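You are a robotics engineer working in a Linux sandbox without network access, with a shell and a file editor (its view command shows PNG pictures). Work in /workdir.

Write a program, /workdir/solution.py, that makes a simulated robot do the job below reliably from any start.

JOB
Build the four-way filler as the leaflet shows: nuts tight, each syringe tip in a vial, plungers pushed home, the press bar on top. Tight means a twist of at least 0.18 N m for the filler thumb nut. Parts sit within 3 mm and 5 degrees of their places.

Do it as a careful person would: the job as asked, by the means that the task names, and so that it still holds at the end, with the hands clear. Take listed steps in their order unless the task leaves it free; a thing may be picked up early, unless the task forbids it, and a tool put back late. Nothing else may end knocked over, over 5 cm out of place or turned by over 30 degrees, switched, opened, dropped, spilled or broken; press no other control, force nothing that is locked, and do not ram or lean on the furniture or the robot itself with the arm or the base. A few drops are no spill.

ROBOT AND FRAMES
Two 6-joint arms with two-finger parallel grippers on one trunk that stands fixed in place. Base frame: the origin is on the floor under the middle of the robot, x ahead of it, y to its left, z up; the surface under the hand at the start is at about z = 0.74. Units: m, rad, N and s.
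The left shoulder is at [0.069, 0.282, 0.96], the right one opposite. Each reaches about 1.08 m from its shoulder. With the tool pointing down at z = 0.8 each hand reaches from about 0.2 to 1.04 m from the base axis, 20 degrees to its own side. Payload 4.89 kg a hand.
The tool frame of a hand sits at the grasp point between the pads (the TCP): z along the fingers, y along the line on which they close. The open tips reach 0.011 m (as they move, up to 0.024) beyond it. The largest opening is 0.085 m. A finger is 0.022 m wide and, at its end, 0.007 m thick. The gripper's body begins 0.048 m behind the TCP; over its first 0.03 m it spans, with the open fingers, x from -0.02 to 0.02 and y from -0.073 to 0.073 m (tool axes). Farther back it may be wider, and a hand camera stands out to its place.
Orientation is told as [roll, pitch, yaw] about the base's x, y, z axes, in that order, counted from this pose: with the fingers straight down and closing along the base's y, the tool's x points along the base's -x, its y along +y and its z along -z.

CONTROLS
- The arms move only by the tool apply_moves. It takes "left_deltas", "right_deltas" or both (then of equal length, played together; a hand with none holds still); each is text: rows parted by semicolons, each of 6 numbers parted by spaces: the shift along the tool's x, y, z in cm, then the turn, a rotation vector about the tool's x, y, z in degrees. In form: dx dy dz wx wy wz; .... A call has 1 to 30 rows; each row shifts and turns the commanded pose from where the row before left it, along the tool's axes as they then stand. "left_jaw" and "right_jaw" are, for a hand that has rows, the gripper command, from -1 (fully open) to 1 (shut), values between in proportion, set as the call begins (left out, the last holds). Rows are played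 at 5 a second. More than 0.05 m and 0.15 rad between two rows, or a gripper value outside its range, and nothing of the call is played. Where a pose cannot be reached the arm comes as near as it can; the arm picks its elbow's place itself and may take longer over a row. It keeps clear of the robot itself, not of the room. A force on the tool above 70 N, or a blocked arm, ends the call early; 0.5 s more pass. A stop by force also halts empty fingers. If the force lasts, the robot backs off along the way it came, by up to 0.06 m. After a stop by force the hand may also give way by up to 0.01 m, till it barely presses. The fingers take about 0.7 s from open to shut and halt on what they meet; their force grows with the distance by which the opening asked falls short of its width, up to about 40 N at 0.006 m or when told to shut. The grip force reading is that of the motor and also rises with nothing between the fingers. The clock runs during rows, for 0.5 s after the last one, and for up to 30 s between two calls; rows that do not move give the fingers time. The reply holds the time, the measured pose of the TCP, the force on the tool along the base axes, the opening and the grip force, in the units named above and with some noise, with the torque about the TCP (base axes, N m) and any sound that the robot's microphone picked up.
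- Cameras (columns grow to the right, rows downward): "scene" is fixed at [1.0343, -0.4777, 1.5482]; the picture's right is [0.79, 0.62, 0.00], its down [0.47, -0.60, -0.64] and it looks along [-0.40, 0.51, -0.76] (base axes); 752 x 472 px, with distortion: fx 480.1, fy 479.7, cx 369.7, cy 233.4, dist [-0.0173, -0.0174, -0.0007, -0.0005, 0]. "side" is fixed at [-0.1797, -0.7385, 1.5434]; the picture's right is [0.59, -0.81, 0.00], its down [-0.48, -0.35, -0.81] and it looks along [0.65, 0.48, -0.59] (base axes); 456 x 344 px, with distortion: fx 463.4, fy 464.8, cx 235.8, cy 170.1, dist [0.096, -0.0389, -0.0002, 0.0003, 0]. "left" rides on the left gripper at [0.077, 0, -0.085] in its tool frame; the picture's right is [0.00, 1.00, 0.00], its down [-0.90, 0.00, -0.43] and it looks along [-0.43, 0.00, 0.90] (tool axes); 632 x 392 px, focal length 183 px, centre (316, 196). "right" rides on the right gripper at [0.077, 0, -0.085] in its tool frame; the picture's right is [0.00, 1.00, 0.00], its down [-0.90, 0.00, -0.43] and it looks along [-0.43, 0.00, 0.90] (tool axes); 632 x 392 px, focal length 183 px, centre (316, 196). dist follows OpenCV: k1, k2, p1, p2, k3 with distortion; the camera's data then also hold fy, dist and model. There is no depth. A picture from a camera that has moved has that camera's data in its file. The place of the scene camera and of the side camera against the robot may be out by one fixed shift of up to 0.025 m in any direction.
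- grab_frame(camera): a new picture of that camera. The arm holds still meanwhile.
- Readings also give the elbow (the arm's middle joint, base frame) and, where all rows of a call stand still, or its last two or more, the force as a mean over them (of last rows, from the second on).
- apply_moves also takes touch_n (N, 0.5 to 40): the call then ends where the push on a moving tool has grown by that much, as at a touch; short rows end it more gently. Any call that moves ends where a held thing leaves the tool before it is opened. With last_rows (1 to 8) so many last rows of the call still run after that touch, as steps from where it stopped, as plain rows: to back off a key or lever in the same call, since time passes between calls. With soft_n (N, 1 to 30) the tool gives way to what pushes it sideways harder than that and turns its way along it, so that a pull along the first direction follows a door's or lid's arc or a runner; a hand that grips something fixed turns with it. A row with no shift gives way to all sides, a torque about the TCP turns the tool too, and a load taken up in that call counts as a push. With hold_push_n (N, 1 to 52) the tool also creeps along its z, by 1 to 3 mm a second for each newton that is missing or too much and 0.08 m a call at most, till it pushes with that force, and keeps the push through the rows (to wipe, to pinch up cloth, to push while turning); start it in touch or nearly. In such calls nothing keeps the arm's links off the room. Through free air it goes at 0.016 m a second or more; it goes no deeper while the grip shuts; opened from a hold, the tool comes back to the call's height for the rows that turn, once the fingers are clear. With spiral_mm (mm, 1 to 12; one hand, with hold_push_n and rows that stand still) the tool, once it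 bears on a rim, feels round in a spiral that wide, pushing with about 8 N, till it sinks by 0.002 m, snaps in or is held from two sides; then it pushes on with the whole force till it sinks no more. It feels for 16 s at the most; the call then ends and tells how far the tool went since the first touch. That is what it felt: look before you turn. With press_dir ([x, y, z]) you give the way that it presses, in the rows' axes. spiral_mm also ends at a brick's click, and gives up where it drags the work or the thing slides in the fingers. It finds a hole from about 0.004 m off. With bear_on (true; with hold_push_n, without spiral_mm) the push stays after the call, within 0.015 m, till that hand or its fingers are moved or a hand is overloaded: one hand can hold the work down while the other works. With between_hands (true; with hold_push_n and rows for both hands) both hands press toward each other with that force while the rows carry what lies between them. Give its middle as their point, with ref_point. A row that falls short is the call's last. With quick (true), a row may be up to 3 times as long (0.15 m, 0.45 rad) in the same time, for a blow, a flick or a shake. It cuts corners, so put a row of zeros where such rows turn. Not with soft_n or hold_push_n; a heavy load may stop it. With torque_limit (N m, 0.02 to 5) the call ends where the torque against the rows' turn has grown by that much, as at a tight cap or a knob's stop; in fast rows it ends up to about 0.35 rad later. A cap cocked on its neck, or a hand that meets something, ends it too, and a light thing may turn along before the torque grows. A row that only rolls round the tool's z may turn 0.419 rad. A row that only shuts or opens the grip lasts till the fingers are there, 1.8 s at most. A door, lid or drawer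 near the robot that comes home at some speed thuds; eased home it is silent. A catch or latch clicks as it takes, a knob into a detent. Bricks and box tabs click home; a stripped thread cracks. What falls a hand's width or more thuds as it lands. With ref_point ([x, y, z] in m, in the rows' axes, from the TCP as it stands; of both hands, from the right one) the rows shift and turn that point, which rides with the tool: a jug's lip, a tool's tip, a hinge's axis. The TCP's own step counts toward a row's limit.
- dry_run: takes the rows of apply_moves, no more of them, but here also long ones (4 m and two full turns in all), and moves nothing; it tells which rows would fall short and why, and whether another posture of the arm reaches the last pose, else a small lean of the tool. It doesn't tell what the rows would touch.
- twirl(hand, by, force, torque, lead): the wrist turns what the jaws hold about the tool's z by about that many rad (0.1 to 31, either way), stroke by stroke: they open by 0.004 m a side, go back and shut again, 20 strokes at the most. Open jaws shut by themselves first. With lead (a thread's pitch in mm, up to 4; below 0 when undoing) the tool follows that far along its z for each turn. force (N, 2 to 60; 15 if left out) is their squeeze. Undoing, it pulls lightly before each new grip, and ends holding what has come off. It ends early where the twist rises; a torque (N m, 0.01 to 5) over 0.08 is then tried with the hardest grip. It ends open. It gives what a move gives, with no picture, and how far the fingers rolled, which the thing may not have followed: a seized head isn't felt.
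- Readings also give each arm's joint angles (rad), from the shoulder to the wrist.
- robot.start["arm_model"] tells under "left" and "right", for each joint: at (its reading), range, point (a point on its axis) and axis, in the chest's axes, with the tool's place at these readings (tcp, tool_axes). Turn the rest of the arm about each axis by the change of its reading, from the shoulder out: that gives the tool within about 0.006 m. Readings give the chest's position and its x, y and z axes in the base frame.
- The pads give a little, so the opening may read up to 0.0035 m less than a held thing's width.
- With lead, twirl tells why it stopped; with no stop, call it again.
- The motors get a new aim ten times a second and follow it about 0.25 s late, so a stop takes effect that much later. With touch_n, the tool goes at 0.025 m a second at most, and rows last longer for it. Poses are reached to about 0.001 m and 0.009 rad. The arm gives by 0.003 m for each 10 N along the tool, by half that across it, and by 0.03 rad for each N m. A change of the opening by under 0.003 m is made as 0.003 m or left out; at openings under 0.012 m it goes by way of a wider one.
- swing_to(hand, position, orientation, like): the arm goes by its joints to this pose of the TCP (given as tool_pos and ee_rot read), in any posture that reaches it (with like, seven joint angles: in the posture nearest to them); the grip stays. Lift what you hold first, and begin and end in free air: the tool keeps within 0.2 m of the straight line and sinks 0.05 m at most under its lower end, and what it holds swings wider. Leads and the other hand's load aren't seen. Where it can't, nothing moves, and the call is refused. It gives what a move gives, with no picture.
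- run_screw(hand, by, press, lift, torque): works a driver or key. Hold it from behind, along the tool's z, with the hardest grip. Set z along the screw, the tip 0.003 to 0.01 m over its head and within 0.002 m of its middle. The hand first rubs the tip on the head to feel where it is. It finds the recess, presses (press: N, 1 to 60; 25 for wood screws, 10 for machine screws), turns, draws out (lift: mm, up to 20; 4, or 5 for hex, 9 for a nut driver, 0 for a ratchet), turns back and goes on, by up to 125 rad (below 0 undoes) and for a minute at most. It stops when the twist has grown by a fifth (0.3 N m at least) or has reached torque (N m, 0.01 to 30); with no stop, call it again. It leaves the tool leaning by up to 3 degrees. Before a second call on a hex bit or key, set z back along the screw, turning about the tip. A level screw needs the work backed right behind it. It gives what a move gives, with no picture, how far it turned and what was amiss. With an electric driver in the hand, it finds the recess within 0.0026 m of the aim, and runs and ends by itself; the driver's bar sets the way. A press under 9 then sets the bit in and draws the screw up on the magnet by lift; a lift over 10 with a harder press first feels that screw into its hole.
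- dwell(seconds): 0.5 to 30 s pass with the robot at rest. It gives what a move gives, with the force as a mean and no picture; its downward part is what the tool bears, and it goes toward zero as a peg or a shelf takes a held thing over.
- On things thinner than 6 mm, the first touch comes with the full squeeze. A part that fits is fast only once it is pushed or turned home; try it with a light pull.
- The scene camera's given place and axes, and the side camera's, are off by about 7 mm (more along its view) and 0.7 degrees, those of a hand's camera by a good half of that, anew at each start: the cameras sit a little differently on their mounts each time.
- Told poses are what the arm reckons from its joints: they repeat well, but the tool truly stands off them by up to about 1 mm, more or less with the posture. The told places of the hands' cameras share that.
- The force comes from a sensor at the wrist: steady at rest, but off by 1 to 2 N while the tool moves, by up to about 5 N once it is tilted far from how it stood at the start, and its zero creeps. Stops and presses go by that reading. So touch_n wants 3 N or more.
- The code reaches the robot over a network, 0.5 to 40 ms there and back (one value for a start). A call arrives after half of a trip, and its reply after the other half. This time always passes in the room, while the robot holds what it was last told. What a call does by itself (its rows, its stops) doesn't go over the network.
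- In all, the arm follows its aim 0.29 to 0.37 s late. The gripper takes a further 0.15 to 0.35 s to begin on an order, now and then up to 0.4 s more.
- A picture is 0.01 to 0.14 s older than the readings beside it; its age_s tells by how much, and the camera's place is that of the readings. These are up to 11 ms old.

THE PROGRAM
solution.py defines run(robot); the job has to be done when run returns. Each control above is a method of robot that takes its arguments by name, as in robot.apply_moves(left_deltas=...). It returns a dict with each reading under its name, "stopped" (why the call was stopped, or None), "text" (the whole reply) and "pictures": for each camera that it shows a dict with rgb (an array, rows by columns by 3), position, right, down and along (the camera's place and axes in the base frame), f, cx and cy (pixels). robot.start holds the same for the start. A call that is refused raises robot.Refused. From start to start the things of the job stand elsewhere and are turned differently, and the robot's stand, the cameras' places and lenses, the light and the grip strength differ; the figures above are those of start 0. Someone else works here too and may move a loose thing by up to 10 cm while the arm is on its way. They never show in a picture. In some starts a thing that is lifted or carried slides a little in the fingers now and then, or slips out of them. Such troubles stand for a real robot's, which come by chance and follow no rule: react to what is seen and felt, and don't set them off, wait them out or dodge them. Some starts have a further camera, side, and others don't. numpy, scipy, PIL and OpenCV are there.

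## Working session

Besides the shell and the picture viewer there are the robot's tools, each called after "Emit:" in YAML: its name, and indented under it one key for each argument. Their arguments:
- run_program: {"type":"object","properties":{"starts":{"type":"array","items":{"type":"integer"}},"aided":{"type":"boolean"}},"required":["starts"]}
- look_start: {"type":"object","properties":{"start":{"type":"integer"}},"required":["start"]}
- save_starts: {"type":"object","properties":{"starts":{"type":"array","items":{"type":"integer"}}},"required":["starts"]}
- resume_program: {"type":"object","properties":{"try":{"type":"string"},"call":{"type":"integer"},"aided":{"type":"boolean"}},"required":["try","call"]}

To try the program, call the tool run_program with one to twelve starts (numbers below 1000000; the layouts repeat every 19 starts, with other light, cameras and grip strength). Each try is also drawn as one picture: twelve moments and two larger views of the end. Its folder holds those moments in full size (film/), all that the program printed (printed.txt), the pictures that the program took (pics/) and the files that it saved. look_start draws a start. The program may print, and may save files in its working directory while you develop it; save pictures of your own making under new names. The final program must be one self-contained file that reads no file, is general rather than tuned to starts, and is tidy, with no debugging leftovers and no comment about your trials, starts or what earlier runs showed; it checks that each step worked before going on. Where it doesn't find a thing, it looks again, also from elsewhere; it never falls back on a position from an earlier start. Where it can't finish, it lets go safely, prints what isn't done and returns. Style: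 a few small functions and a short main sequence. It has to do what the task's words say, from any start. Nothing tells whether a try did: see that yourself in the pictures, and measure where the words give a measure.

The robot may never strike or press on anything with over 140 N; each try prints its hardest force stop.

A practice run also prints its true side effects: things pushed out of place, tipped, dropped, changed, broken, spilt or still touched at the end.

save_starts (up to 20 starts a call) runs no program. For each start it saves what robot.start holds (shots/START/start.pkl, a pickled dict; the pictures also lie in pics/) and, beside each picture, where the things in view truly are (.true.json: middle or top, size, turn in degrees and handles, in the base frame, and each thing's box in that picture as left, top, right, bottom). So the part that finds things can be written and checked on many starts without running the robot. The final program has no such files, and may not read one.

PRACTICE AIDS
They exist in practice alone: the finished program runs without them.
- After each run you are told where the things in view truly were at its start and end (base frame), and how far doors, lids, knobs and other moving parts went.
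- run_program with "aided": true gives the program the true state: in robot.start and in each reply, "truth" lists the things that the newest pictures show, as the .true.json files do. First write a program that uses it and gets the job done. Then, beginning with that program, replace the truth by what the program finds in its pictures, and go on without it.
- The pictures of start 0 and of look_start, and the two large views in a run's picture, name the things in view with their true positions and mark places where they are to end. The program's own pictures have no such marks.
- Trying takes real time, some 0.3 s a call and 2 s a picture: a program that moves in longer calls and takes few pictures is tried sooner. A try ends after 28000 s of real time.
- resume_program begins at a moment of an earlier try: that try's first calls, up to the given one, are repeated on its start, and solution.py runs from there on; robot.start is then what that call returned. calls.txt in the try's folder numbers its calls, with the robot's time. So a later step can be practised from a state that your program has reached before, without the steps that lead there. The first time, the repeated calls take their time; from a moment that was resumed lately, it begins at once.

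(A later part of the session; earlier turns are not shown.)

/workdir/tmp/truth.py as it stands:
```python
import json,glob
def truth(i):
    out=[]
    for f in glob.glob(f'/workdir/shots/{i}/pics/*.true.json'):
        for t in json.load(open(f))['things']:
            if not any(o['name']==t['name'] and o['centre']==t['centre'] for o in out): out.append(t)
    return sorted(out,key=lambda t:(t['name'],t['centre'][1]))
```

```bash
cd /workdir; cat src/b_shapes.py; cat src/c_vision.py
```

```text
# ------------------------------------------------------------------ shapes

def prism(outline, low, high):
    """The corners of an upright convex solid, from millimetres."""
    return np.array([(x, y, z) for z in (low, high) for x, y in outline]) / 1000


def box(length, width, low, high, x=0):
    return prism([(x + i * length / 2, j * width / 2) for i, j in ((1, 1), (-1, 1), (-1, -1), (1, -1))], low, high)


def disc(diameter, low, high, x=0):
    angles = np.arange(16) * np.pi / 8
    return prism(np.c_[x + diameter / 2 * np.cos(angles), diameter / 2 * np.sin(angles)], low, high)


def skin(solid, spacing):
    """Points spread over the surface of a prism."""
    low, high = np.split(solid, 2)
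    around = np.r_[0, np.cumsum(norm(np.roll(low, -1, 0) - low, axis=1))]
    stations = np.linspace(0, around[-1], int(around[-1] / spacing) + 4)
    if len(low) < 8:
        stations = np.union1d(stations, around)
    ring = np.stack([np.interp(stations, around, np.r_[axis, axis[0]]) for axis in low.T], 1)
    rise = high[0] - low[0]
    wall = [ring + share * rise for share in np.linspace(0, 1, int(np.ceil(norm(rise) / spacing)) + 1)]
    face = (ring[::2] + low.mean(0)) / 2
    return np.vstack([*wall, face, face + rise])


def fingertip(gap):
    """How far the fingertips reach beyond the TCP."""
    return np.sqrt(0.0575 ** 2 - (gap / 2 - 0.0057) ** 2) - 0.0334


def gripper(gap):
    """The gripper's solids in the tool frame: those of both fingers, the palm and the camera."""
    y, z = 500 * gap, 1000 * fingertip(gap)
    finger = [([(y, z), (y + 7.5, z), (y + 7.5, z - 38), (y, z - 38)], 11),
              ([(y + 7, z - 5), (y + 13, z - 6), (y + 14, z - 32), (y + 7, z - 32)], 9),
              ([(y + 7, z - 28), (y + 16, z - 28), (y + 32, z - 48), (y + 32, z - 58), (y + 7, z - 58)], 14),
              ([(y + 1, z - 39), (y + 15, z - 39), (21, -80), (7, -80)], 20),
              ([(y + 18, z - 48), (y + 32, z - 48), (y / 4 + 62, -66), (y / 4 + 62, -93), (30, -90)], 14)]
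    solids = [prism(outline, -half, half)[:, [2, 0, 1]] * (1, sign, 1) for outline, half in finger for sign in (1, -1)]
    return solids + [disc(80, -200, -60), box(50, 48, -118, -72, x=77)]


@dataclass(eq=False)
class Kind:
    """A kind of thing. Its frame has the origin under the middle of its foot and x along the filler."""
    name: str
    colour: str
    solids: list
    shelf: float = 0.0                          # height over the table at which it stands when supplied
    falls: tuple = ()                           # (pitch, roll) of the other ways in which it can lie
    holes: list = field(default_factory=list)
    mark: tuple = None                          # colour and points of what tells its top


ROW = (-60, -20, 20, 60)
ENDS = (-105, 105)
LEAFLET = Kind("leaflet", "white", [prism([(0, 2), (152, 266), (154, 266), (2, 2)], -214, 214)[:, [0, 2, 1]]])
BASE = Kind("base", "walnut", [box(260, 96, 0, 22)],
            holes=[disc(19.2, 22, 22, x) for x in ROW] + [box(13, 51, 22, 22, x) for x in ENDS])
VIAL = Kind("vial", "glass", [disc(18, 0, 54), disc(14, 54, 66)], falls=((90, 0),), mark=("glass", disc(10, 56, 64)))
UPRIGHT = Kind("upright", "red", [box(12, 50, 0, 135)], 0.006, ((90, 0), (0, 90)), mark=("white", disc(1, 142, 152)))
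PLATE = Kind("plate", "white", [box(244, 44, 0, 8)], 0.016, ((0, 90),), holes=[disc(15.5, 8, 8, x) for x in ROW])
NUT = Kind("nut", "brass", [disc(26, 8, 16), disc(14, 0, 8)], falls=((90, 0), (180, 0)))
BARREL = Kind("barrel", "white", [disc(14, 10, 84), box(21, 29, 84, 86), disc(4, 0, 10)], 0.006, ((90, 0), (0, 90)))
PLUNGER = Kind("plunger", "purple", [disc(10, 8, 87), disc(18, 87, 89.5)], 0.006, ((90, 0),))
BAR = Kind("bar", "green", [box(156, 30, 0, 18)], 0.008, ((0, 90), (0, 180)), mark=("white", box(30, 1, 18, 18)))
# ------------------------------------------------------------------ seeing

def ramp(value, zero, one):
    return np.clip((value - zero) / (one - zero), 0, 1)


def fill(mask, points, value):
    hull = cv2.convexHull(np.clip(points, -5000, 5000).astype(np.float32))
    cv2.fillConvexPoly(mask, np.round(hull * 8).astype(np.int32), value, shift=3)


CONTRASTS = {"walnut": (1, 0, -1), "red": (1, -1.5, 0.5), "green": (-1, 2, -1), "purple": (2, -4, 2),
             "brass": (0.3, 0.6, -0.9), "white": (0.3, 0, 0.4), "glass": (1.5, 1, 0.5)}


class View:
    """A picture of a hand's camera, with its colours taken relative to those of the table."""

    def __init__(self, picture, hand):
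        self.hand, self.mounted = hand, np.eye(4)
        self.mounted[:3] = np.array([picture[key] for key in ("right", "down", "along", "position")]).T
        self.lens = np.array([[picture["f"], 0, picture["cx"]], [0, picture["f"], picture["cy"]], [0, 0, 1]])
        self.tool = hand.pose
        self.clear = np.pad(np.ones(np.subtract(picture["rgb"].shape[:2], 6), np.uint8), 3)
        for solid in gripper(hand.gap)[:-1]:
            fill(self.clear, self.project(carry(hand.pose, solid))[0], 0)
        rgb = picture["rgb"].astype(np.float32) + 4
        red, green, blue = cv2.split(rgb)
        table = (blue > 1.2 * red) & (green > 1.05 * red) & (blue > 60)
        if table.sum() > 3000:
            hand.table_colour = np.median(rgb[table], axis=0)
        self.tone = cv2.GaussianBlur(rgb / hand.table_colour, (0, 0), 0.6)
        self.maps, self.known = {}, np.zeros_like(self.clear)

    @property
    def camera(self):
        return self.mounted @ self.hand.eye

    def project(self, points):
        local = carry(inv(self.camera), points)
        local[:, 2] = np.maximum(local[:, 2], 0.01)
        return (local @ self.lens.T)[:, :2] / local[:, 2:], local

    def cover(self, kind, pose):
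        """Leaves a thing that is accounted for out of further searches."""
        for solid in kind.solids:
            pixels, local = self.project(carry(pose, solid))
            if local[:, 2].max() > 0.02:
                fill(self.known, pixels, 1)

    def contrast(self, colour):
        """A picture that is brighter on things of this colour than around them."""
        return self.tone @ np.array(CONTRASTS[colour], np.float32)

    def likeness(self, colour):
        """How much each pixel looks like the colour, and whether it can tell."""
        if colour not in self.maps:
            red, light, blue = cv2.split(np.log(self.tone))
            warm, lime = red - light, light - blue
            knows = self.clear.astype(np.float32)
            if colour == "glass":
                rim = self.contrast("glass")
                rim -= cv2.morphologyEx(rim, cv2.MORPH_OPEN, np.ones((9, 9)))
                like = ramp(cv2.GaussianBlur(rim, (0, 0), 1.2), 0.1, 0.6)
                other = (abs(warm - 0.05) > 0.17) | (abs(lime - 0.05) > 0.2) | (light < -0.6)
                knows *= cv2.dilate(np.uint8(other), np.ones((5, 5))) == 0
            else:
                white = ramp(light, 0.15, 0.45) * ramp(np.hypot(warm - 0.15, lime - 0.18), 0.3, 0.2)
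                wood = ramp(np.minimum(warm, lime), 0.2, 0.33) * ramp(warm, 0.8, 0.65)
                like = {"white": white, "wood": wood, "walnut": wood * ramp(light, 0.3, 0),
                        "red": ramp(warm, 0.65, 0.85), "green": ramp(warm, -0.05, -0.2) * ramp(lime, 0.15, 0.3),
                        "purple": ramp(warm - lime, 0.1, 0.22) * ramp(lime, 0.1, 0),
                        "brass": np.maximum(ramp(lime - warm, 0.25, 0.45) * ramp(warm, 0.05, 0.15), 0.6 * white),
                        "table": ramp(np.hypot(warm, lime), 0.2, 0.1)}[colour]
            self.maps[colour] = np.dstack([like * knows, knows]).astype(np.float32)
        return self.maps[colour] * (1 - cv2.dilate(self.known, np.ones((7, 7))))[..., None]


CELL = 0.002
CORNER = np.array([0.3, -0.8])
GRID = (800, 500)


def cells(points):
    return (points[..., :2] - CORNER) / CELL


def sweep(views, colour, heights):
    """A map of the table: the share of the views that show the colour at these heights."""
    shares, pictures = [], [view.likeness(colour) for view in views]
    for z in heights:
        plane = np.array([[CELL, 0, CORNER[0]], [0, CELL, CORNER[1]], [0, 0, z], [0, 0, 1]])
        total = np.zeros((*GRID, 2), np.float32)
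        for view, picture in zip(views, pictures):
            warp = view.lens @ (inv(view.camera) @ plane)[:3]
            total += cv2.warpPerspective(picture, warp, GRID[::-1], flags=cv2.INTER_LINEAR | cv2.WARP_INVERSE_MAP)
        shares.append(total[..., 0] / (total[..., 1] + 0.5))
    return np.mean(shares, axis=0)


def footprints(chart, size, count):
    """The places and headings at which a patch of this size stands out most in a map."""
    reach = int(np.hypot(*size) / 2 / CELL) + 8
    y, x = np.mgrid[-reach:reach + 1, -reach:reach + 1] * CELL
    yaws = np.arange(0, 180, 180 if size[0] == size[1] else 6)
    scores = []
    for yaw in np.radians(yaws):
        outside = np.maximum(abs(x * np.cos(yaw) + y * np.sin(yaw)) - size[0] / 2,
                             abs(y * np.cos(yaw) - x * np.sin(yaw)) - size[1] / 2)
        patch, ring = outside < 0, (outside > 0.004) & (outside < 0.013)
        scores.append(cv2.filter2D(chart, -1, np.float32(patch / patch.sum() - ring / ring.sum())))
    best, turn = np.max(scores, axis=0), np.argmax(scores, axis=0)
    rows, columns = np.nonzero((best == cv2.dilate(best, np.ones((9, 9)))) & (best > 0.04))
    peaks = sorted(zip(best[rows, columns], columns, rows), reverse=True)[:count]
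    return [(score, CORNER + CELL * np.array([i, j]), yaws[turn[j, i]]) for score, i, j in peaks]


def outline(view, kind, pose):
    """Points of the thing that lie on its outline in a view, with the outward normals there."""
    points, normals, hulls = [], [], []
    facing = (inv(pose) @ view.camera)[2, 3] > 0.03
    for number, solid in enumerate(kind.solids + kind.holes * bool(facing)):
        pixels = view.project(carry(pose, solid))[0].astype(np.float32)
        order = cv2.convexHull(pixels, returnPoints=False)[:, 0]
        sides = pixels[np.roll(order, -1)] - pixels[order]
        around = np.r_[0, np.cumsum(norm(sides, axis=1))]
        count = int(np.clip(around[-1] / 2.5, 8, 120))
        place = np.interp((np.arange(count) + 0.5) / count * around[-1], around, np.arange(len(around)))
        side, share = np.minimum(place.astype(int), len(order) - 1), place[:, None] % 1
        points.append(solid[order[side]] * (1 - share) + solid[np.roll(order, -1)[side]] * share)
        hulls.append((pixels[order], unit(sides[:, ::-1] * (1, -1))))
        normals.append(hulls[-1][1][side] * (1 if number < len(kind.solids) else -1))
    owner = np.concatenate([[number] * len(some) for number, some in enumerate(points)])
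    points, normals = np.vstack(points), np.vstack(normals)
    pixels, local = view.project(carry(pose, points))
    column, row = np.round(np.clip(pixels, 0, np.array(view.clear.shape[::-1]) - 1)).astype(int).T
    keep = (view.clear[row, column] > 0) & (local[:, 2] > 0.03)
    for number, (corners, outward) in enumerate(hulls[:len(kind.solids)]):
        inside = (pixels @ outward.T - (corners * outward).sum(1)).max(1) < 0.5
        keep &= ~inside | (owner == number) | (owner >= len(kind.solids))
    return points[keep], normals[keep], pixels[keep], local[keep]


def edges(image, pixels, normals, reach):
    """How far along each normal the picture falls most steeply, and how steeply."""
    steps = np.arange(-reach - 1, reach + 1.1, 0.5)
    samples = np.float32(pixels[:, None] + normals[:, None] * steps[:, None])
    profile = cv2.remap(image, samples[..., 0], samples[..., 1], cv2.INTER_CUBIC, borderMode=cv2.BORDER_REPLICATE)
    fall, steps = profile[:, :-2] - profile[:, 2:], steps[1:-1]
    peak = np.argmax((fall * np.exp(-0.5 * (steps / reach) ** 2))[:, 1:-1], axis=1) + 1
    before, at, after = (fall[np.arange(len(peak)), peak + i] for i in (-1, 0, 1))
    return steps[peak] + np.clip(0.25 * (before - after) / np.minimum(before - 2 * at + after, -1e-6), -1, 1), at


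def fit(views, kind, start, spread, reach=6, floor=0.0, hands=()):
    """Moves the thing's outline onto the edges in the views, and with it the cameras of the given hands.

    spread tells how far the start may be off along and about the thing's axes (m, rad).
    Returns the pose and the share of the outline that lies on edges.
    """
    images = [view.contrast(kind.colour) for view in views]
    prior = np.r_[spread, 0.4, [0.004, 0.004, 0.004, 0.008, 0.008, 0.008] * len(hands)] ** -2.0
    pose, swell, support = start, 0.0, 0.0
    for width in np.maximum(reach * 0.75 ** np.arange(10), 2):
        slopes, misses, strengths = [], [], []
        for view, image in zip(views, images):
            points, normals, pixels, local = outline(view, kind, pose)
            above = carry(pose, points)[:, 2] >= floor
            if above.sum() < 4:
                continue
            points, normals, pixels, local = points[above], normals[above], pixels[above], local[above]
            miss, strength = edges(image, pixels, normals, width)
            push = np.c_[normals, -(normals * local[:, :2]).sum(1) / local[:, 2]] * view.lens[0, 0] / local[:, 2:]
            own = push @ (inv(view.camera) @ pose)[:3, :3]
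            eyes = [-np.c_[push, np.cross(local, push)] * (view.hand is hand) for hand in hands]
            slopes.append(np.hstack([own, np.cross(points, own), np.ones((len(own), 1)), *eyes]))
            misses.append(miss - swell)
            strengths.append(strength)
        if not slopes:
            return start, 0.0
        slopes, misses, strengths = np.vstack(slopes), np.concatenate(misses), np.concatenate(strengths)
        trust = ramp(strengths, 0.03, 0.12)
        state = np.r_[untwist(inv(start) @ pose), swell, *(untwist(hand.eye) for hand in hands)]
        step = np.zeros(len(state))
        for _ in range(4):
            weighted = slopes.T * trust / (0.3 + ((misses - slopes @ step) / (0.35 * width)) ** 2)
            step = np.linalg.solve(weighted @ slopes + np.diag(prior), weighted @ misses - prior * state)
        pose, swell = pose @ twist(step[:6]), swell + step[6]
        for hand, change in zip(hands, step[7:].reshape(-1, 6)):
            hand.eye = hand.eye @ twist(change)
        support = np.mean(trust * (abs(misses - slopes @ step) < 1))
    return pose, support


ON_TABLE = (0.01, 0.01, 1e-5, 1e-5, 1e-5, 0.1)
ANYHOW = (0.01, 0.01, 0.01, 0.2, 0.2, 0.2)


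def best_views(views, pose, count=7):
    """The views that show a place from nearest."""
    def distance(view):
        pixels, local = view.project(pose[None, :3, 3])
        column, row = np.clip(pixels[0], 0, np.array(view.clear.shape[::-1]) - 1).astype(int)
        return norm(local) + 1 - view.clear[row, column]
    return sorted(views, key=distance)[:count]


def find_table(views):
    """Maps of the table's top and of the part of it that is bare."""
    bare = sweep(views, "table", [TABLE])
    top = np.zeros(GRID, np.uint8)
    fill(top, np.argwhere(cv2.erode(np.uint8(bare > 0.5), np.ones((5, 5))))[:, ::-1], 1)
    return top, bare


def find_leaflet(views, top, bare):
    _, middle, yaw = footprints(top * (1 - bare), (0.22, 0.43), 1)[0]
    start = frame((*middle, TABLE), (yaw + 90) % 180 - 90) @ frame((-0.11, 0, 0))
    return fit(views, LEAFLET, start, (0.03, 0.02, 1e-5, 1e-5, 1e-5, 0.1), reach=14)[0]


def marked(views, kind, pose):
    """How plainly the mark of a thing's top shows where this pose has it."""
    if kind.mark is None:
        return 0.0
    colour, points = kind.mark
    total = np.zeros(2)
    for view in views:
        pixels = np.float32(view.project(carry(pose, points))[0])
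        total += cv2.remap(view.likeness(colour), pixels[:, :1], pixels[:, 1:], cv2.INTER_LINEAR).mean((0, 1))
    return total[0] / (total[1] + 0.5)


def refine(views, kind, start, reach=5):
    """Fits a thing that stands in its rack or on the table, or lies anyhow; returns its pose and a score."""
    views = best_views(views, start)
    if kind is BASE or kind in (VIAL, UPRIGHT, BARREL, PLUNGER) and lean(start) < 1:
        pose, support = fit(views, kind, start, ON_TABLE, reach, floor=TABLE + 5 * kind.shelf)
    else:
        pose, support = fit(views, kind, start, ANYHOW, reach)
    return pose, support + 0.3 * marked(views, kind, pose)


def search(views, kind, count, fallen=False):
    """Candidates (score, pose) for things of a kind, the likeliest first."""
    found = []
    for (pitch, roll), floor in product(kind.falls, (0, 0.02)) if fallen else [((0, 0), kind.shelf)]:
        rest = frame(pitch=pitch, roll=roll)
        corners = carry(rest, np.vstack(kind.solids))
        low, high = corners.min(0), corners.max(0)
        rest = shifted(rest, *-(low + high)[:2] / 2, -low[2])
        size = np.ptp(carry(rest, kind.solids[0]), axis=0)[:2].round(4)
        chart = sweep(views, kind.colour, TABLE + floor + np.linspace(0.4, 1, 4) * (high - low)[2])
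        for strength, middle, yaw in footprints(chart, size, count + 3):
            turns = (0, 180) if fallen else (0, 45, 90, 135) if kind is BARREL else (0,)
            tries = [refine(views, kind, frame((*middle, TABLE + floor), yaw + turn) @ rest) for turn in turns]
            pose, score = max(tries, key=lambda one: one[1])
            found.append((score, strength, pose))
    return sorted(found, key=lambda one: -one[0] - one[1])
```

```bash
cd /workdir; cat tmp/data.py; cat tmp/t2.py; cat solution.py | tail -50
```

```text
import sys,glob,json,cv2,numpy as np
sys.path.insert(0,'/workdir/tmp')
from truth import truth
np.set_printoptions(suppress=True,linewidth=170,precision=3)
def pic(f):
    d=json.load(open(f.replace('.png','.json'))); d['rgb']=cv2.imread(f)[:,:,::-1].copy(); d['file']=f; return d
def survey(i):
    d=glob.glob(f'/workdir/runs/02[23]_start{i}')[0]
    return [pic(f) for f in sorted(glob.glob(d+'/pics/*.png')) if '/000_' not in f]
def things(i,n): return [t for t in truth(i) if t['name'].split()[-1]==n]
def tpose(t):
    from scipy.spatial.transform import Rotation as R
    T=np.eye(4); T[:3,:3]=R.from_euler('z',t['yaw'],degrees=True).as_matrix(); T[:3,3]=t['centre']; return T
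def lib(*names):
    import types
    m=types.ModuleType('sol'); sys.modules['sol']=m
    src=''.join(open(f).read()+'\n\n' for f in sorted(glob.glob('/workdir/src/*.py')) if f.split('/')[-1][0] in names)
    open('/workdir/tmp/_lib.py','w').write(src)
    exec(compile(src,'/workdir/tmp/_lib.py','exec'),m.__dict__); return m
class FakeHand:
    def __init__(s,name): s.name=name; s.eye=np.eye(4); s.gap=0.085; s.table_colour=np.array([100,120,145.]); s.side=1 if name=='left' else -1
CAM=np.eye(4); CAM[:3]=np.array([[0,1,0],[-0.9026,0,-0.4305],[-0.4305,0,0.9026],[0.077,0,-0.085]]).T
def mkview(m,d,H,gap=0.085):
    h=H['left' if '_left' in d['file'] else 'right']; C=np.eye(4); C[:3]=np.array([d[k] for k in ('right','down','along','position')]).T
    h.pose=C@np.linalg.inv(CAM); h.gap=gap; v=m.View(d,h); v.rgb=d['rgb']; v.file=d['file']; return v
def hands(): return {n:FakeHand(n) for n in ('left','right')}
def draw(m,v,kind,pose,im=None,sc=1,col=(255,0,255)):
    im=cv2.resize(v.rgb,None,fx=sc,fy=sc,interpolation=cv2.INTER_CUBIC) if im is None else im
    for u in m.outline(v,kind,pose)[2]: cv2.circle(im,tuple(int(x) for x in np.round((u+.5)*sc-.5)),0 if sc<3 else 1,col,-1)
    return im
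def save(f,im): cv2.imwrite(f,np.ascontiguousarray(im[:,:,::-1]))
import sys,time; sys.path.insert(0,'tmp')
from data import *
m=lib('a','b','c'); cv2.setNumThreads(1)
def one(i):
    H=hands(); V=[mkview(m,d,H) for d in survey(i)]; t0=time.time()
    top,bare=m.find_table(V); L=m.find_leaflet(V,top,bare)
    for v in V: v.cover(m.LEAFLET,L)
    B=m.search(V,m.BASE,0)[0][2]
    B,s2=m.fit(V,m.BASE,B,m.ON_TABLE,reach=6,hands=list(H.values()))
    off=B[:2,3]-things(i,'base')[0]['centre'][:2]
    o=f'{i} leaf {L[:2,3]} {m.heading(L):.0f} '
    for k,n in ((m.PLATE,1),(m.BAR,1),(m.UPRIGHT,2),(m.PLUNGER,4),(m.BARREL,4),(m.NUT,2),(m.VIAL,4)):
        C=m.search(V,k,n); T=[np.array(t['centre'][:2]) for t in things(i,k.name)]
        if k is m.PLUNGER:
            a=np.radians(things(i,'plunger')[0]['yaw']); T=[T[0]+j*.048*np.array([np.cos(a),np.sin(a)]) for j in range(4)]
        e=[min(np.linalg.norm(c[2][:2,3]-off-t) for t in T)*1000 for c in C]
        o+=f'| {k.name[:4]} {max(e[:n]):.0f}mm {min(c[0] for c in C[:n]):.2f},{min(c[1] for c in C[:n]):.2f}'+(f' >{C[n][0]:.2f},{C[n][1]:.2f}' if len(C)>n else '')
        for c in C[:n]:
            for v in V: v.cover(k,c[2])
    return o+f' {time.time()-t0:.0f}s'
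from multiprocessing import Pool
with Pool(2) as p:
    for o in p.imap(one,range(19)): print(o.replace('0.','.'))
    def __init__(self, robot, name):
        self.robot, self.name = robot, name
        self.side = 1 if name == "left" else -1
        self.eye = np.eye(4)
        self.opening = 0.085
        self.read(robot.start)
        self.aim = self.pose

    def read(self, reply):
        self.reply = reply
        roll, pitch, yaw = np.degrees(reply[self.name + "_ee_rot"])
        self.pose = frame(reply[self.name + "_tool_pos"], yaw, pitch, roll) @ DOWN
        self.gap = reply[self.name + "_finger_gap"]
        self.stopped = reply["stopped"] or ""

    def play(self, poses, **options):
        """Runs through tool poses; tells whether nothing stopped the hand."""
        for first in range(0, len(poses), 30):
            chain = [self.aim, *poses[first:first + 30]]
            steps = [untwist(inv(a) @ b) for a, b in zip(chain, chain[1:])]
            rows = ";".join(" ".join(f"{v:.4f}" for v in np.r_[100 * s[:3], np.degrees(s[3:])])
                            for s in steps)
            jaw = float(np.clip(1 - self.opening / 0.0425, -1, 1))
            self.read(self.robot.apply_moves(**{self.name + "_deltas": rows, self.name + "_jaw": jaw},
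                                             **options))
            miss = untwist(inv(chain[-1]) @ self.pose)
            settled = not self.stopped and norm(miss[:3]) < 0.003 and norm(miss[3:]) < 0.03
            self.aim = chain[-1] @ twist(0.25 * miss) if settled else self.pose
            if self.stopped:
                return False
        return True

    def move(self, goal, step=0.03, **options):
        return self.play(between(self.side, self.aim, goal, step), **options)

    def set_jaws(self, opening):
        self.opening = opening
        self.play([self.aim] * 2)
def run(robot):
    L,R=Hand(robot,'left'),Hand(robot,'right')
    def park(h): h.move(frame((0.40,0.55*h.side,1.08))@DOWN,0.045)
    park(R)
    for h in (L,R):
        for k,y in enumerate((0.48,0.28,0.08)):
            row=[(0.50,0),(0.69,0),(0.89,-15)]
            for x,p in (row if k%2==0 else row[::-1]):
                g=frame((x,y*h.side,1.01),pitch=p)@DOWN
                h.move(g,0.045); robot.grab_frame(camera=h.name)
                if h.stopped or norm(h.pose[:3,3]-g[:3,3])>0.002: print(h.name,x,y,h.stopped,h.pose[:3,3],posture(h.side,g)[:2])
        park(h)
```

View /workdir/start0/pics/000_scene.png

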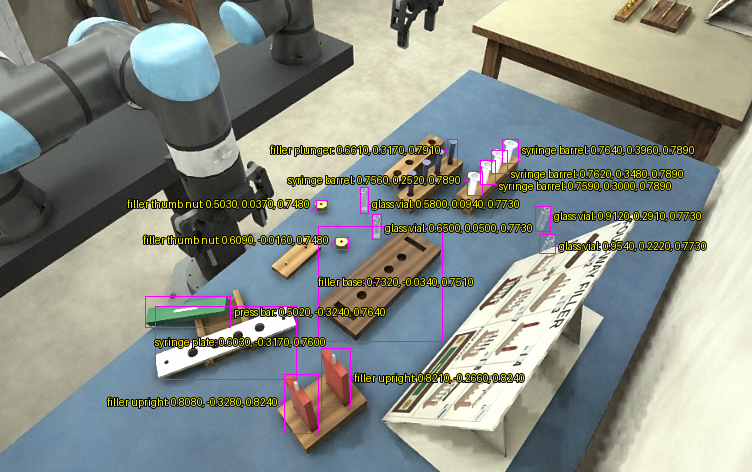

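```bash
cd /workdir; cat tmp/truth.py; cat tmp/m.py; cat tmp/lib1.py; ls runs; ls runs/020_start18 runs/020_start18/pics | head -50
```

```text
import json,glob
def truth(i):
    out=[]
    for f in glob.glob(f'/workdir/shots/{i}/pics/*.true.json'):
        for t in json.load(open(f))['things']:
            if not any(o['name']==t['name'] and o['centre']==t['centre'] for o in out): out.append(t)
    return sorted(out,key=lambda t:(t['name'],t['centre'][1]))
import sys,cv2,numpy as np
# montage: m.py out cols scale [crop x0,y0,x1,y1 or -] files...
out,cols,sc,crop=sys.argv[1],int(sys.argv[2]),float(sys.argv[3]),sys.argv[4]
ims=[]
for f in sys.argv[5:]:
    im=cv2.imread(f)
    if crop!='-':
        c=[int(v) for v in crop.split(',')]; im=im[c[1]:c[3],c[0]:c[2]]
    im=cv2.resize(im,None,fx=sc,fy=sc,interpolation=cv2.INTER_CUBIC if sc>=1 else cv2.INTER_AREA)
    cv2.putText(im,'/'.join(f.split('/')[-3:]).replace('pics/','').replace('.png',''),(3,12),0,0.45,(0,255,255),1)
    ims.append(im)
h=max(i.shape[0] for i in ims);w=max(i.shape[1] for i in ims)
ims=[np.pad(i,((0,h-i.shape[0]),(0,w-i.shape[1]),(0,0))) for i in ims]
while len(ims)%cols: ims.append(ims[0]*0)
cv2.imwrite(out,np.vstack([np.hstack(ims[i:i+cols]) for i in range(0,len(ims),cols)]))
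import numpy as np, cv2, pickle
from scipy.spatial.transform import Rotation as Rot
np.set_printoptions(suppress=True,linewidth=200)
R0=np.diag([-1.,1,-1])
def rpy(r,p,y): return Rot.from_euler('xyz',[r,p,y],degrees=True).as_matrix()@R0
class A:
    def __init__(s,robot,h): s.r=robot; s.h=h; s.o=robot.start; s.p,s.R=s.pose()
    def pose(s): return np.array(s.o[s.h+'_tool_pos']), Rot.from_euler('xyz',s.o[s.h+'_ee_rot']).as_matrix()@R0
    def sync(s): s.p,s.R=s.pose()
    quiet=False
    def show(s,tag):
        if s.quiet: return
        o=s.o;h=s.h
        print(tag,h[0],np.round(np.array(o[h+'_tool_pos'])*1000,1),np.round(np.degrees(o[h+'_ee_rot']),1),'F',o[h+'_ft_force'],'M',o[h+'_moment'],'gap',o[h+'_finger_gap'],o[h+'_grasp_force'],'t',o['t'],(o['stopped'] or '')[:90],[l for l in o['text'].split('\n') if not l.startswith(('stopped in','left_','right_','t:','chest','left joints','right joints'))] or '')
    def play(s,rows,gap=None,**k):
        for i in range(0,len(rows),30):
            a={s.h+'_deltas':';'.join(' '.join('%.4f'%v for v in r) for r in rows[i:i+30])}
            if gap is not None: a[s.h+'_jaw']=float(np.clip(1-gap/0.0425,-1,1))
            s.o=s.r.apply_moves(**a,**k)
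            if s.o['stopped']: break
    def go(s,p,R=None,gap=None,step=0.04,pad=0,tag=None,**k):
        p=np.array(p,float); R=s.R if R is None else R
        w=Rot.from_matrix(s.R.T@R).as_rotvec()
        n=int(max(1,np.ceil(np.linalg.norm(p-s.p)/step),np.ceil(np.linalg.norm(w)/0.14)))
        rows=[];Q=s.R
        for i in range(n):
            rows.append(np.r_[Q.T@(p-s.p)/n*100,np.degrees(w/n)]); Q=Q@Rot.from_rotvec(w/n).as_matrix()
        s.play(rows+[np.zeros(6)]*pad,gap,**k)
        q,Rq=s.pose()
        if s.o['stopped'] or np.linalg.norm(q-p)>0.004 or 'hold_push_n' in k or 'soft_n' in k: s.sync(); tag=tag or (None if 'touch_n' in k else 'SHORT')
        else: s.p=p+0.3*(q-p); s.R=R@Rot.from_rotvec(0.3*Rot.from_matrix(R.T@Rq).as_rotvec()).as_matrix()
        if tag: s.show(tag)
    def z(s,z,**k): s.go([s.p[0],s.p[1],z],**k)
    def jaw(s,gap,n=2,tag='jaw'):
        s.play([np.zeros(6)]*n,gap)
        if tag: s.show(tag)
    def pic(s,c=None):
        o=s.r.grab_frame(camera=c or s.h); s.truth=o.get('truth'); return o
    def tell(s,*names):
        s.pic()
        for t in s.truth or []:
            if any(n in t['name'] for n in names): print('   ',t['name'],t['centre'],t['yaw'],t['tilt'],t['foot_top_z'])
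def take(H,p,R,gap,shut,hi):
    for k in range(4):
        H.go([p[0],p[1],hi],R,gap=gap,pad=2); H.z(p[2]+0.03); H.z(p[2],touch_n=5); H.jaw(shut,tag=None); print('grip',H.pose()[0],H.o[H.h+'_finger_gap']); H.zg=H.pose()[0][2]
        H.z(p[2]+0.03,step=0.01)
        if not H.o['stopped']: H.z(hi,step=0.025)
        if not H.o['stopped']: return
def probe(H,x,y,zr,depth=0.004,R=None):
    H.quiet=True
    H.go([H.p[0],H.p[1],zr+0.003]); H.go([x,y,zr+0.003],R)
    H.go([x,y,zr-depth],step=0.001,touch_n=3,pad=1)
    H.quiet=False; q=H.pose()[0]; H.f=(q[2]-zr)*1000
    return q, not H.o['stopped']
def survey(H,c,zr,n=3,d=0.0004,depth=0.004,R=None):
    hits=[];zs=[];allp=[]
    for i in range(-n,n+1):
        row=''
        for j in range(-n,n+1):
            q,ok=probe(H,c[0]+i*d,c[1]+j*d,zr,depth,R); row+=' %4.1f'%H.f
            allp.append((q[0]-c[0],q[1]-c[1],ok))
            (hits if ok else zs).append(q)
        print(row)
    print('miss z',np.round(np.percentile([q[2] for q in zs],[0,25,50,75,100])*1000,1) if zs else None)
    if not hits: return None
    h=(np.array(hits)[:,:2]-c[:2])*1000; print('hits mean',h.mean(0).round(2),'min',h.min(0).round(1),'max',h.max(0).round(1),len(h))
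    a=np.array(allp); a[:,:2]*=1000; e=a[:,:2]-np.array([(i*d,j*d) for i in range(-n,n+1) for j in range(-n,n+1)])*1000; print('noise',e.mean(0).round(2),e.std(0).round(2), 'nearest misses',np.sort(np.linalg.norm(a[a[:,2]==0,:2]-h.mean(0),axis=1))[:5].round(2))
    return np.mean(hits,0)
def peck(H,c,zr,depth=0.004,R=None):
    g=np.array([(i+j/2,j*.866) for i in range(-5,6) for j in range(-5,6)])*0.0005
    for k,o in enumerate(g[np.argsort(np.linalg.norm(g,axis=1),kind='stable')][:61]):
        q,ok=probe(H,c[0]+o[0],c[1]+o[1],zr,depth,R)
        print('%.1f'%H.f,end=' ')
        if ok: print('in after',k+1,np.round((q[:2]-c[:2])*1000,1)); return True
    print('NOT IN',q); raise SystemExit
BX,BY,BA=0.7315,-0.0340,np.radians(-92.5)
def at(s,z): return np.array([BX+s*np.cos(BA),BY+s*np.sin(BA),z])
002_start0
003_start0
004_start0
005_start0
006_start0
007_start0
008_start0
009_start0
010_start0
011_start0
012_start0
012_start19
013_start0
014_start0
014_start14
014_start15
014_start18
014_start3
014_start7
015_start18
016_start18
017_start18
018_start18
019_start18
020_start18
021_start8
022_start0
022_start1
022_start2
022_start3
022_start4
022_start5
022_start6
022_start7
022_start8
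022_start9
023_start10
023_start11
023_start12
023_start13
023_start14
023_start15
023_start16
023_start17
023_start18
runs/020_start18:
calls.txt
film
film.png
pics
printed.txt
solution.py

runs/020_start18/pics:
421_left.json
421_left.png
426_left.json
426_left.png
436_left.json
436_left.png
441_left.json
441_left.png
444_left.json
444_left.png
446_left.json
446_left.png
453_left.json
453_left.png
456_left.json
456_left.png
469_left.json
469_left.png
476_left.json
476_left.png
479_left.json
479_left.png
497_left.json
497_left.png
505_left.json
505_left.png
508_left.json
508_left.png
527_right.json
527_right.png
535_right.json
535_right.png
537_right.json
537_right.png
540_right.json
540_right.png
544_right.json
544_right.png
545_scene.json
545_scene.png
```

```bash
cd /workdir; python3 - <<'E'
import sys; sys.path.insert(0,'tmp')
from data import *
for i in range(19):
    T=truth(i)
    s=f'{i:2d} '
    for t in T:
        n=t['name'].split()[-1]
        s+=f"{n[:3]}({t['centre'][0]:.2f},{t['centre'][1]:.2f}"+(f",{t['yaw']:.0f}" if n in('base','bar','plate','upright','barrel') else '')+(f",t{t['tilt']:.0f}" if t['tilt']>2 else '')+') '
    print(s.replace('0.','.'))
print(truth(0)[0])
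E
```

```text
 0 bas(.73,-.03,-92) plu(.66,.32) nut(.61,-.02) nut(.50,.04) upr(.81,-.33,-102) upr(.82,-.27,-102) via(.65,.05) via(.58,.09) via(.95,.22) via(.91,.29) bar(.50,-.32,42,t12) bar(.76,.25,-93) bar(.76,.30,-93) bar(.76,.35,-93) bar(.76,.40,-93) pla(.60,-.32,-117) 
 1 bas(.86,-.10,92) plu(.78,.26) nut(.72,.02) nut(.66,.02) upr(.88,-.40,-90) upr(.88,-.34,-90) via(.65,-.06) via(.88,.07) via(.95,.13) via(.92,.31) bar(.64,-.45,84) bar(.88,.12,-90) bar(.88,.17,-90) bar(.88,.21,-90) bar(.88,.26,-90) pla(.77,-.41,-90) 
 2 bas(.73,-.06,84) plu(.64,.28) nut(.48,-.25) nut(.72,-.24) upr(.80,-.41,-109) upr(.82,-.35,-109) via(.63,-.06) via(.51,-.03) via(.73,.27) via(.73,.31) bar(.53,-.42,98,t90) bar(.83,.14,-92) bar(.83,.19,-92) bar(.83,.24,-92) bar(.83,.28,-92) pla(.66,-.42,-84) 
 3 bas(.66,-.12,85) plu(.63,.31) nut(.48,-.28) nut(.54,.00) upr(.70,-.45,-93) upr(.70,-.39,-93) via(.48,-.06) via(.56,.06) via(.76,.07) via(.52,.32) bar(.45,-.43,-117) bar(.72,.14,-84) bar(.72,.18,-84) bar(.71,.23,-84) bar(.71,.28,-84) pla(.59,-.42,-100) 
 4 bas(.71,-.02,10) plu(.69,.25) nut(.56,-.16) nut(.90,-.13) upr(.87,-.39,-77) upr(.86,-.33,-77) via(.91,.00) via(.89,.11) via(.55,.15) via(.73,.32) bar(.56,-.45,-112,t6) bar(.81,.14,-94) bar(.81,.19,-94) bar(.82,.24,-94) bar(.82,.29,-94) pla(.69,-.41,-85) 
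 5 bas(.82,-.08,-24) plu(.82,.20) nut(1.02,-.39) nut(.83,-.21) upr(.94,-.39,-83) upr(.93,-.32,-83) via(.66,.04) via(.67,.10) via(1.04,.12) via(.82,.26) bar(.68,-.55,-106,t3) bar(.95,.12,-74) bar(.94,.16,-74) bar(.93,.21,-74) bar(.91,.26,-74) pla(.80,-.46,-81) 
 6 bas(.83,-.00,-147) plu(.78,.30) nut(.61,-.15) nut(.65,.02) upr(.90,-.35,-92) upr(.90,-.29,-92) via(.57,.05) via(.65,.08) via(.85,.31) via(.84,.43) bar(.62,-.29,103) bar(.90,.20,-92) bar(.90,.24,-92) bar(.90,.29,-92) bar(.90,.34,-92) pla(.78,-.27,-90) 
 7 bas(.76,-.06,-86) plu(.68,.35) nut(.85,-.23) nut(.49,-.18) upr(.81,-.38,-86) upr(.81,-.31,-86) via(.60,.02) via(.62,.08) via(.78,.14) via(.90,.36) bar(.59,-.36,-85) bar(.79,.20,-76) bar(.78,.24,-76) bar(.77,.29,-76) bar(.76,.34,-76) pla(.68,-.36,-70) 
 8 bas(.91,-.03,-90) plu(.77,.29) nut(.61,-.19) nut(.66,-.00,t90) upr(.86,-.31,-97) upr(.87,-.25,-97) via(.62,-.01) via(.60,.05) via(.79,.39) via(.70,.40) bar(.65,-.32,78,t90) bar(.93,.21,-80) bar(.92,.25,-80) bar(.91,.30,-80) bar(.90,.35,-80) pla(.78,-.35,-88) 
 9 bas(.69,-.03,-67) plu(.65,.37) nut(.54,-.34,t20) nut(.54,-.17) upr(.73,-.33,-117) upr(.76,-.27,-117) via(.53,.04) via(.54,.10) via(.87,.29) via(.56,.44) bar(.47,-.28,101) bar(.72,.25,-101) bar(.73,.30,-101) bar(.74,.35,-101) bar(.75,.39,-101) pla(.62,-.32,-92) 
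10 bas(.83,-.07,-60) plu(.79,.30) nut(.58,-.32) nut(.65,-.22) upr(.91,-.33,-95) upr(.92,-.26,-95) via(.69,-.06) via(.62,.05) via(1.03,.16) via(.74,.38) bar(.71,-.44,95,t12) bar(.89,.15,-92) bar(.89,.20,-92) bar(.89,.25,-92) bar(.89,.30,-92) pla(.79,-.39,-92) 
11 bas(.75,-.03,-97) plu(.70,.32) nut(.65,-.17) nut(.89,-.13) upr(.87,-.31,-92) upr(.87,-.25,-92) via(.87,.03) via(.60,.11) via(1.03,.24) via(.75,.46) bar(.58,-.34,-56,t11) bar(.80,.18,-99) bar(.81,.23,-99) bar(.82,.28,-99) bar(.82,.33,-99) pla(.69,-.36,-107) 
12 bas(.90,-.05,-122) plu(.85,.29) nut(.77,-.27) nut(.96,-.22) upr(.94,-.37,-61) upr(.91,-.32,-61) via(.71,-.00) via(.68,.07) via(.91,.19) via(.77,.37) bar(.69,-.35,-101) bar(1.02,.20,-68) bar(1.00,.24,-68) bar(.99,.28,-68) bar(.97,.33,-68) pla(.82,-.36,-90) 
13 bas(.78,-.25,-180) plu(.69,.21) nut(.56,-.13) nut(.85,-.01) upr(.86,-.49,-99) upr(.87,-.43,-99) via(.77,-.07) via(.67,.00) via(.94,.12) via(.62,.33) bar(.60,-.44,63) bar(.79,.08,-92) bar(.79,.13,-92) bar(.80,.17,-92) bar(.80,.22,-92) pla(.72,-.49,-95) 
14 bas(.70,-.19,-93) plu(.66,.17) nut(.82,-.23) nut(.56,-.01) upr(.79,-.48,-74) upr(.77,-.41,-74) via(.51,-.06) via(.79,-.03) via(.50,.00) via(.67,.30) bar(.53,-.52,82) bar(.80,.11,-91) bar(.80,.16,-91) bar(.80,.21,-91) bar(.80,.26,-91) pla(.65,-.52,-102) 
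15 bas(.74,-.08,85) plu(.71,.32) nut(.85,-.10) nut(.82,.10) upr(.83,-.39,-103) upr(.85,-.33,-103) via(.60,.06) via(.73,.09) via(.53,.20) via(.91,.33) bar(.60,-.22,130) bar(.81,.16,-92) bar(.81,.21,-92) bar(.81,.26,-92) bar(.81,.31,-92) pla(.74,-.38,-92) 
16 bas(.76,.02,-95) plu(.70,.44) nut(.65,.03) nut(.86,.07) upr(.87,-.27,-75) upr(.85,-.20,-75) via(.53,-.06) via(.58,.14) via(.59,.20) via(.89,.51) bar(.89,-.06,85) bar(.81,.21,-86) bar(.81,.26,-86) bar(.80,.31,-86) bar(.80,.36,-86) pla(.72,-.31,-91) 
17 bas(.72,-.01,179) plu(.67,.24) nut(.76,-.14) nut(.52,.01) upr(.78,-.32,-76) upr(.77,-.26,-76) via(.60,.10) via(.50,.15) via(.51,.35) via(.53,.40) bar(.49,-.44,48,t13) bar(.76,.18,-106) bar(.78,.23,-106) bar(.79,.27,-106) bar(.80,.32,-106) pla(.64,-.38,-96) 
18 bas(.70,-.07,-93) plu(.67,.31) nut(.47,.10) nut(.72,.12) upr(.83,-.37,-79) upr(.82,-.31,-79) via(.49,-.19) via(.59,-.02) via(.59,.02) via(.63,.37) bar(.54,-.42,118) bar(.76,.21,-101) bar(.77,.26,-101) bar(.78,.31,-101) bar(.79,.35,-101) pla(.61,-.36,-70) 
{'name': 'filler base', 'centre': [0.732, -0.034, 0.751], 'size': [0.26, 0.096, 0.022], 'yaw': -92.0, 'tilt': 0, 'foot_top_z': [0.74, 0.762], 'box': [185, 134, 269, 186]}
```

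```bash
cd /workdir; python3 tmp/m.py tmp/a.png 3 0.8 - shots/{1,2,5,6,8,12,13,16,9}/pics/000_scene.png; python3 -c "
import cv2; print(cv2.imread('/workdir/tmp/a.png').shape)"
```

```text
(1134, 1806, 3)
```

View /workdir/tmp/a.png

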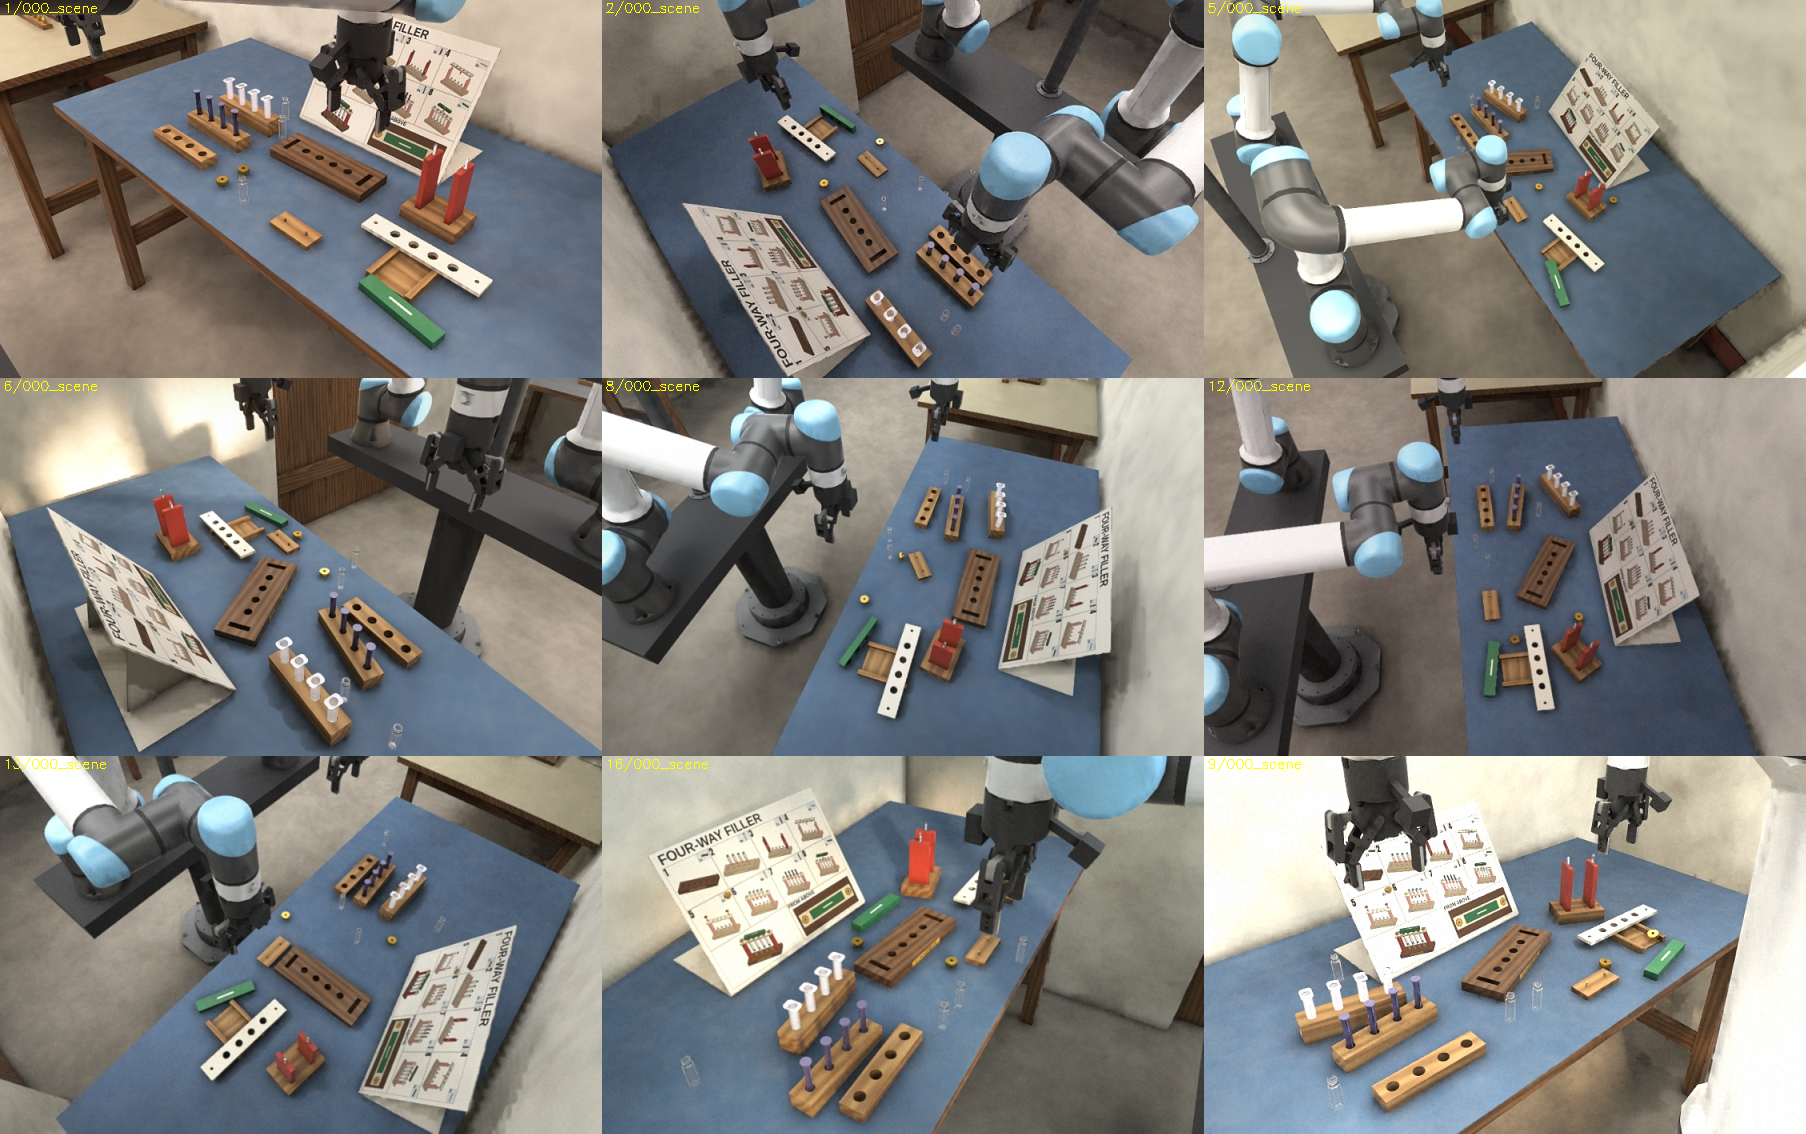

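```bash
cd /workdir; ls runs/019_start18/pics | grep png | tr '\n' ' '; python3 tmp/m.py tmp/a.png 3 2.0 166,60,466,300 runs/020_start18/pics/{421,426,436,441,444,446}_left.png
```

```text
389_left.png 397_left.png 400_left.png 413_left.png 
```

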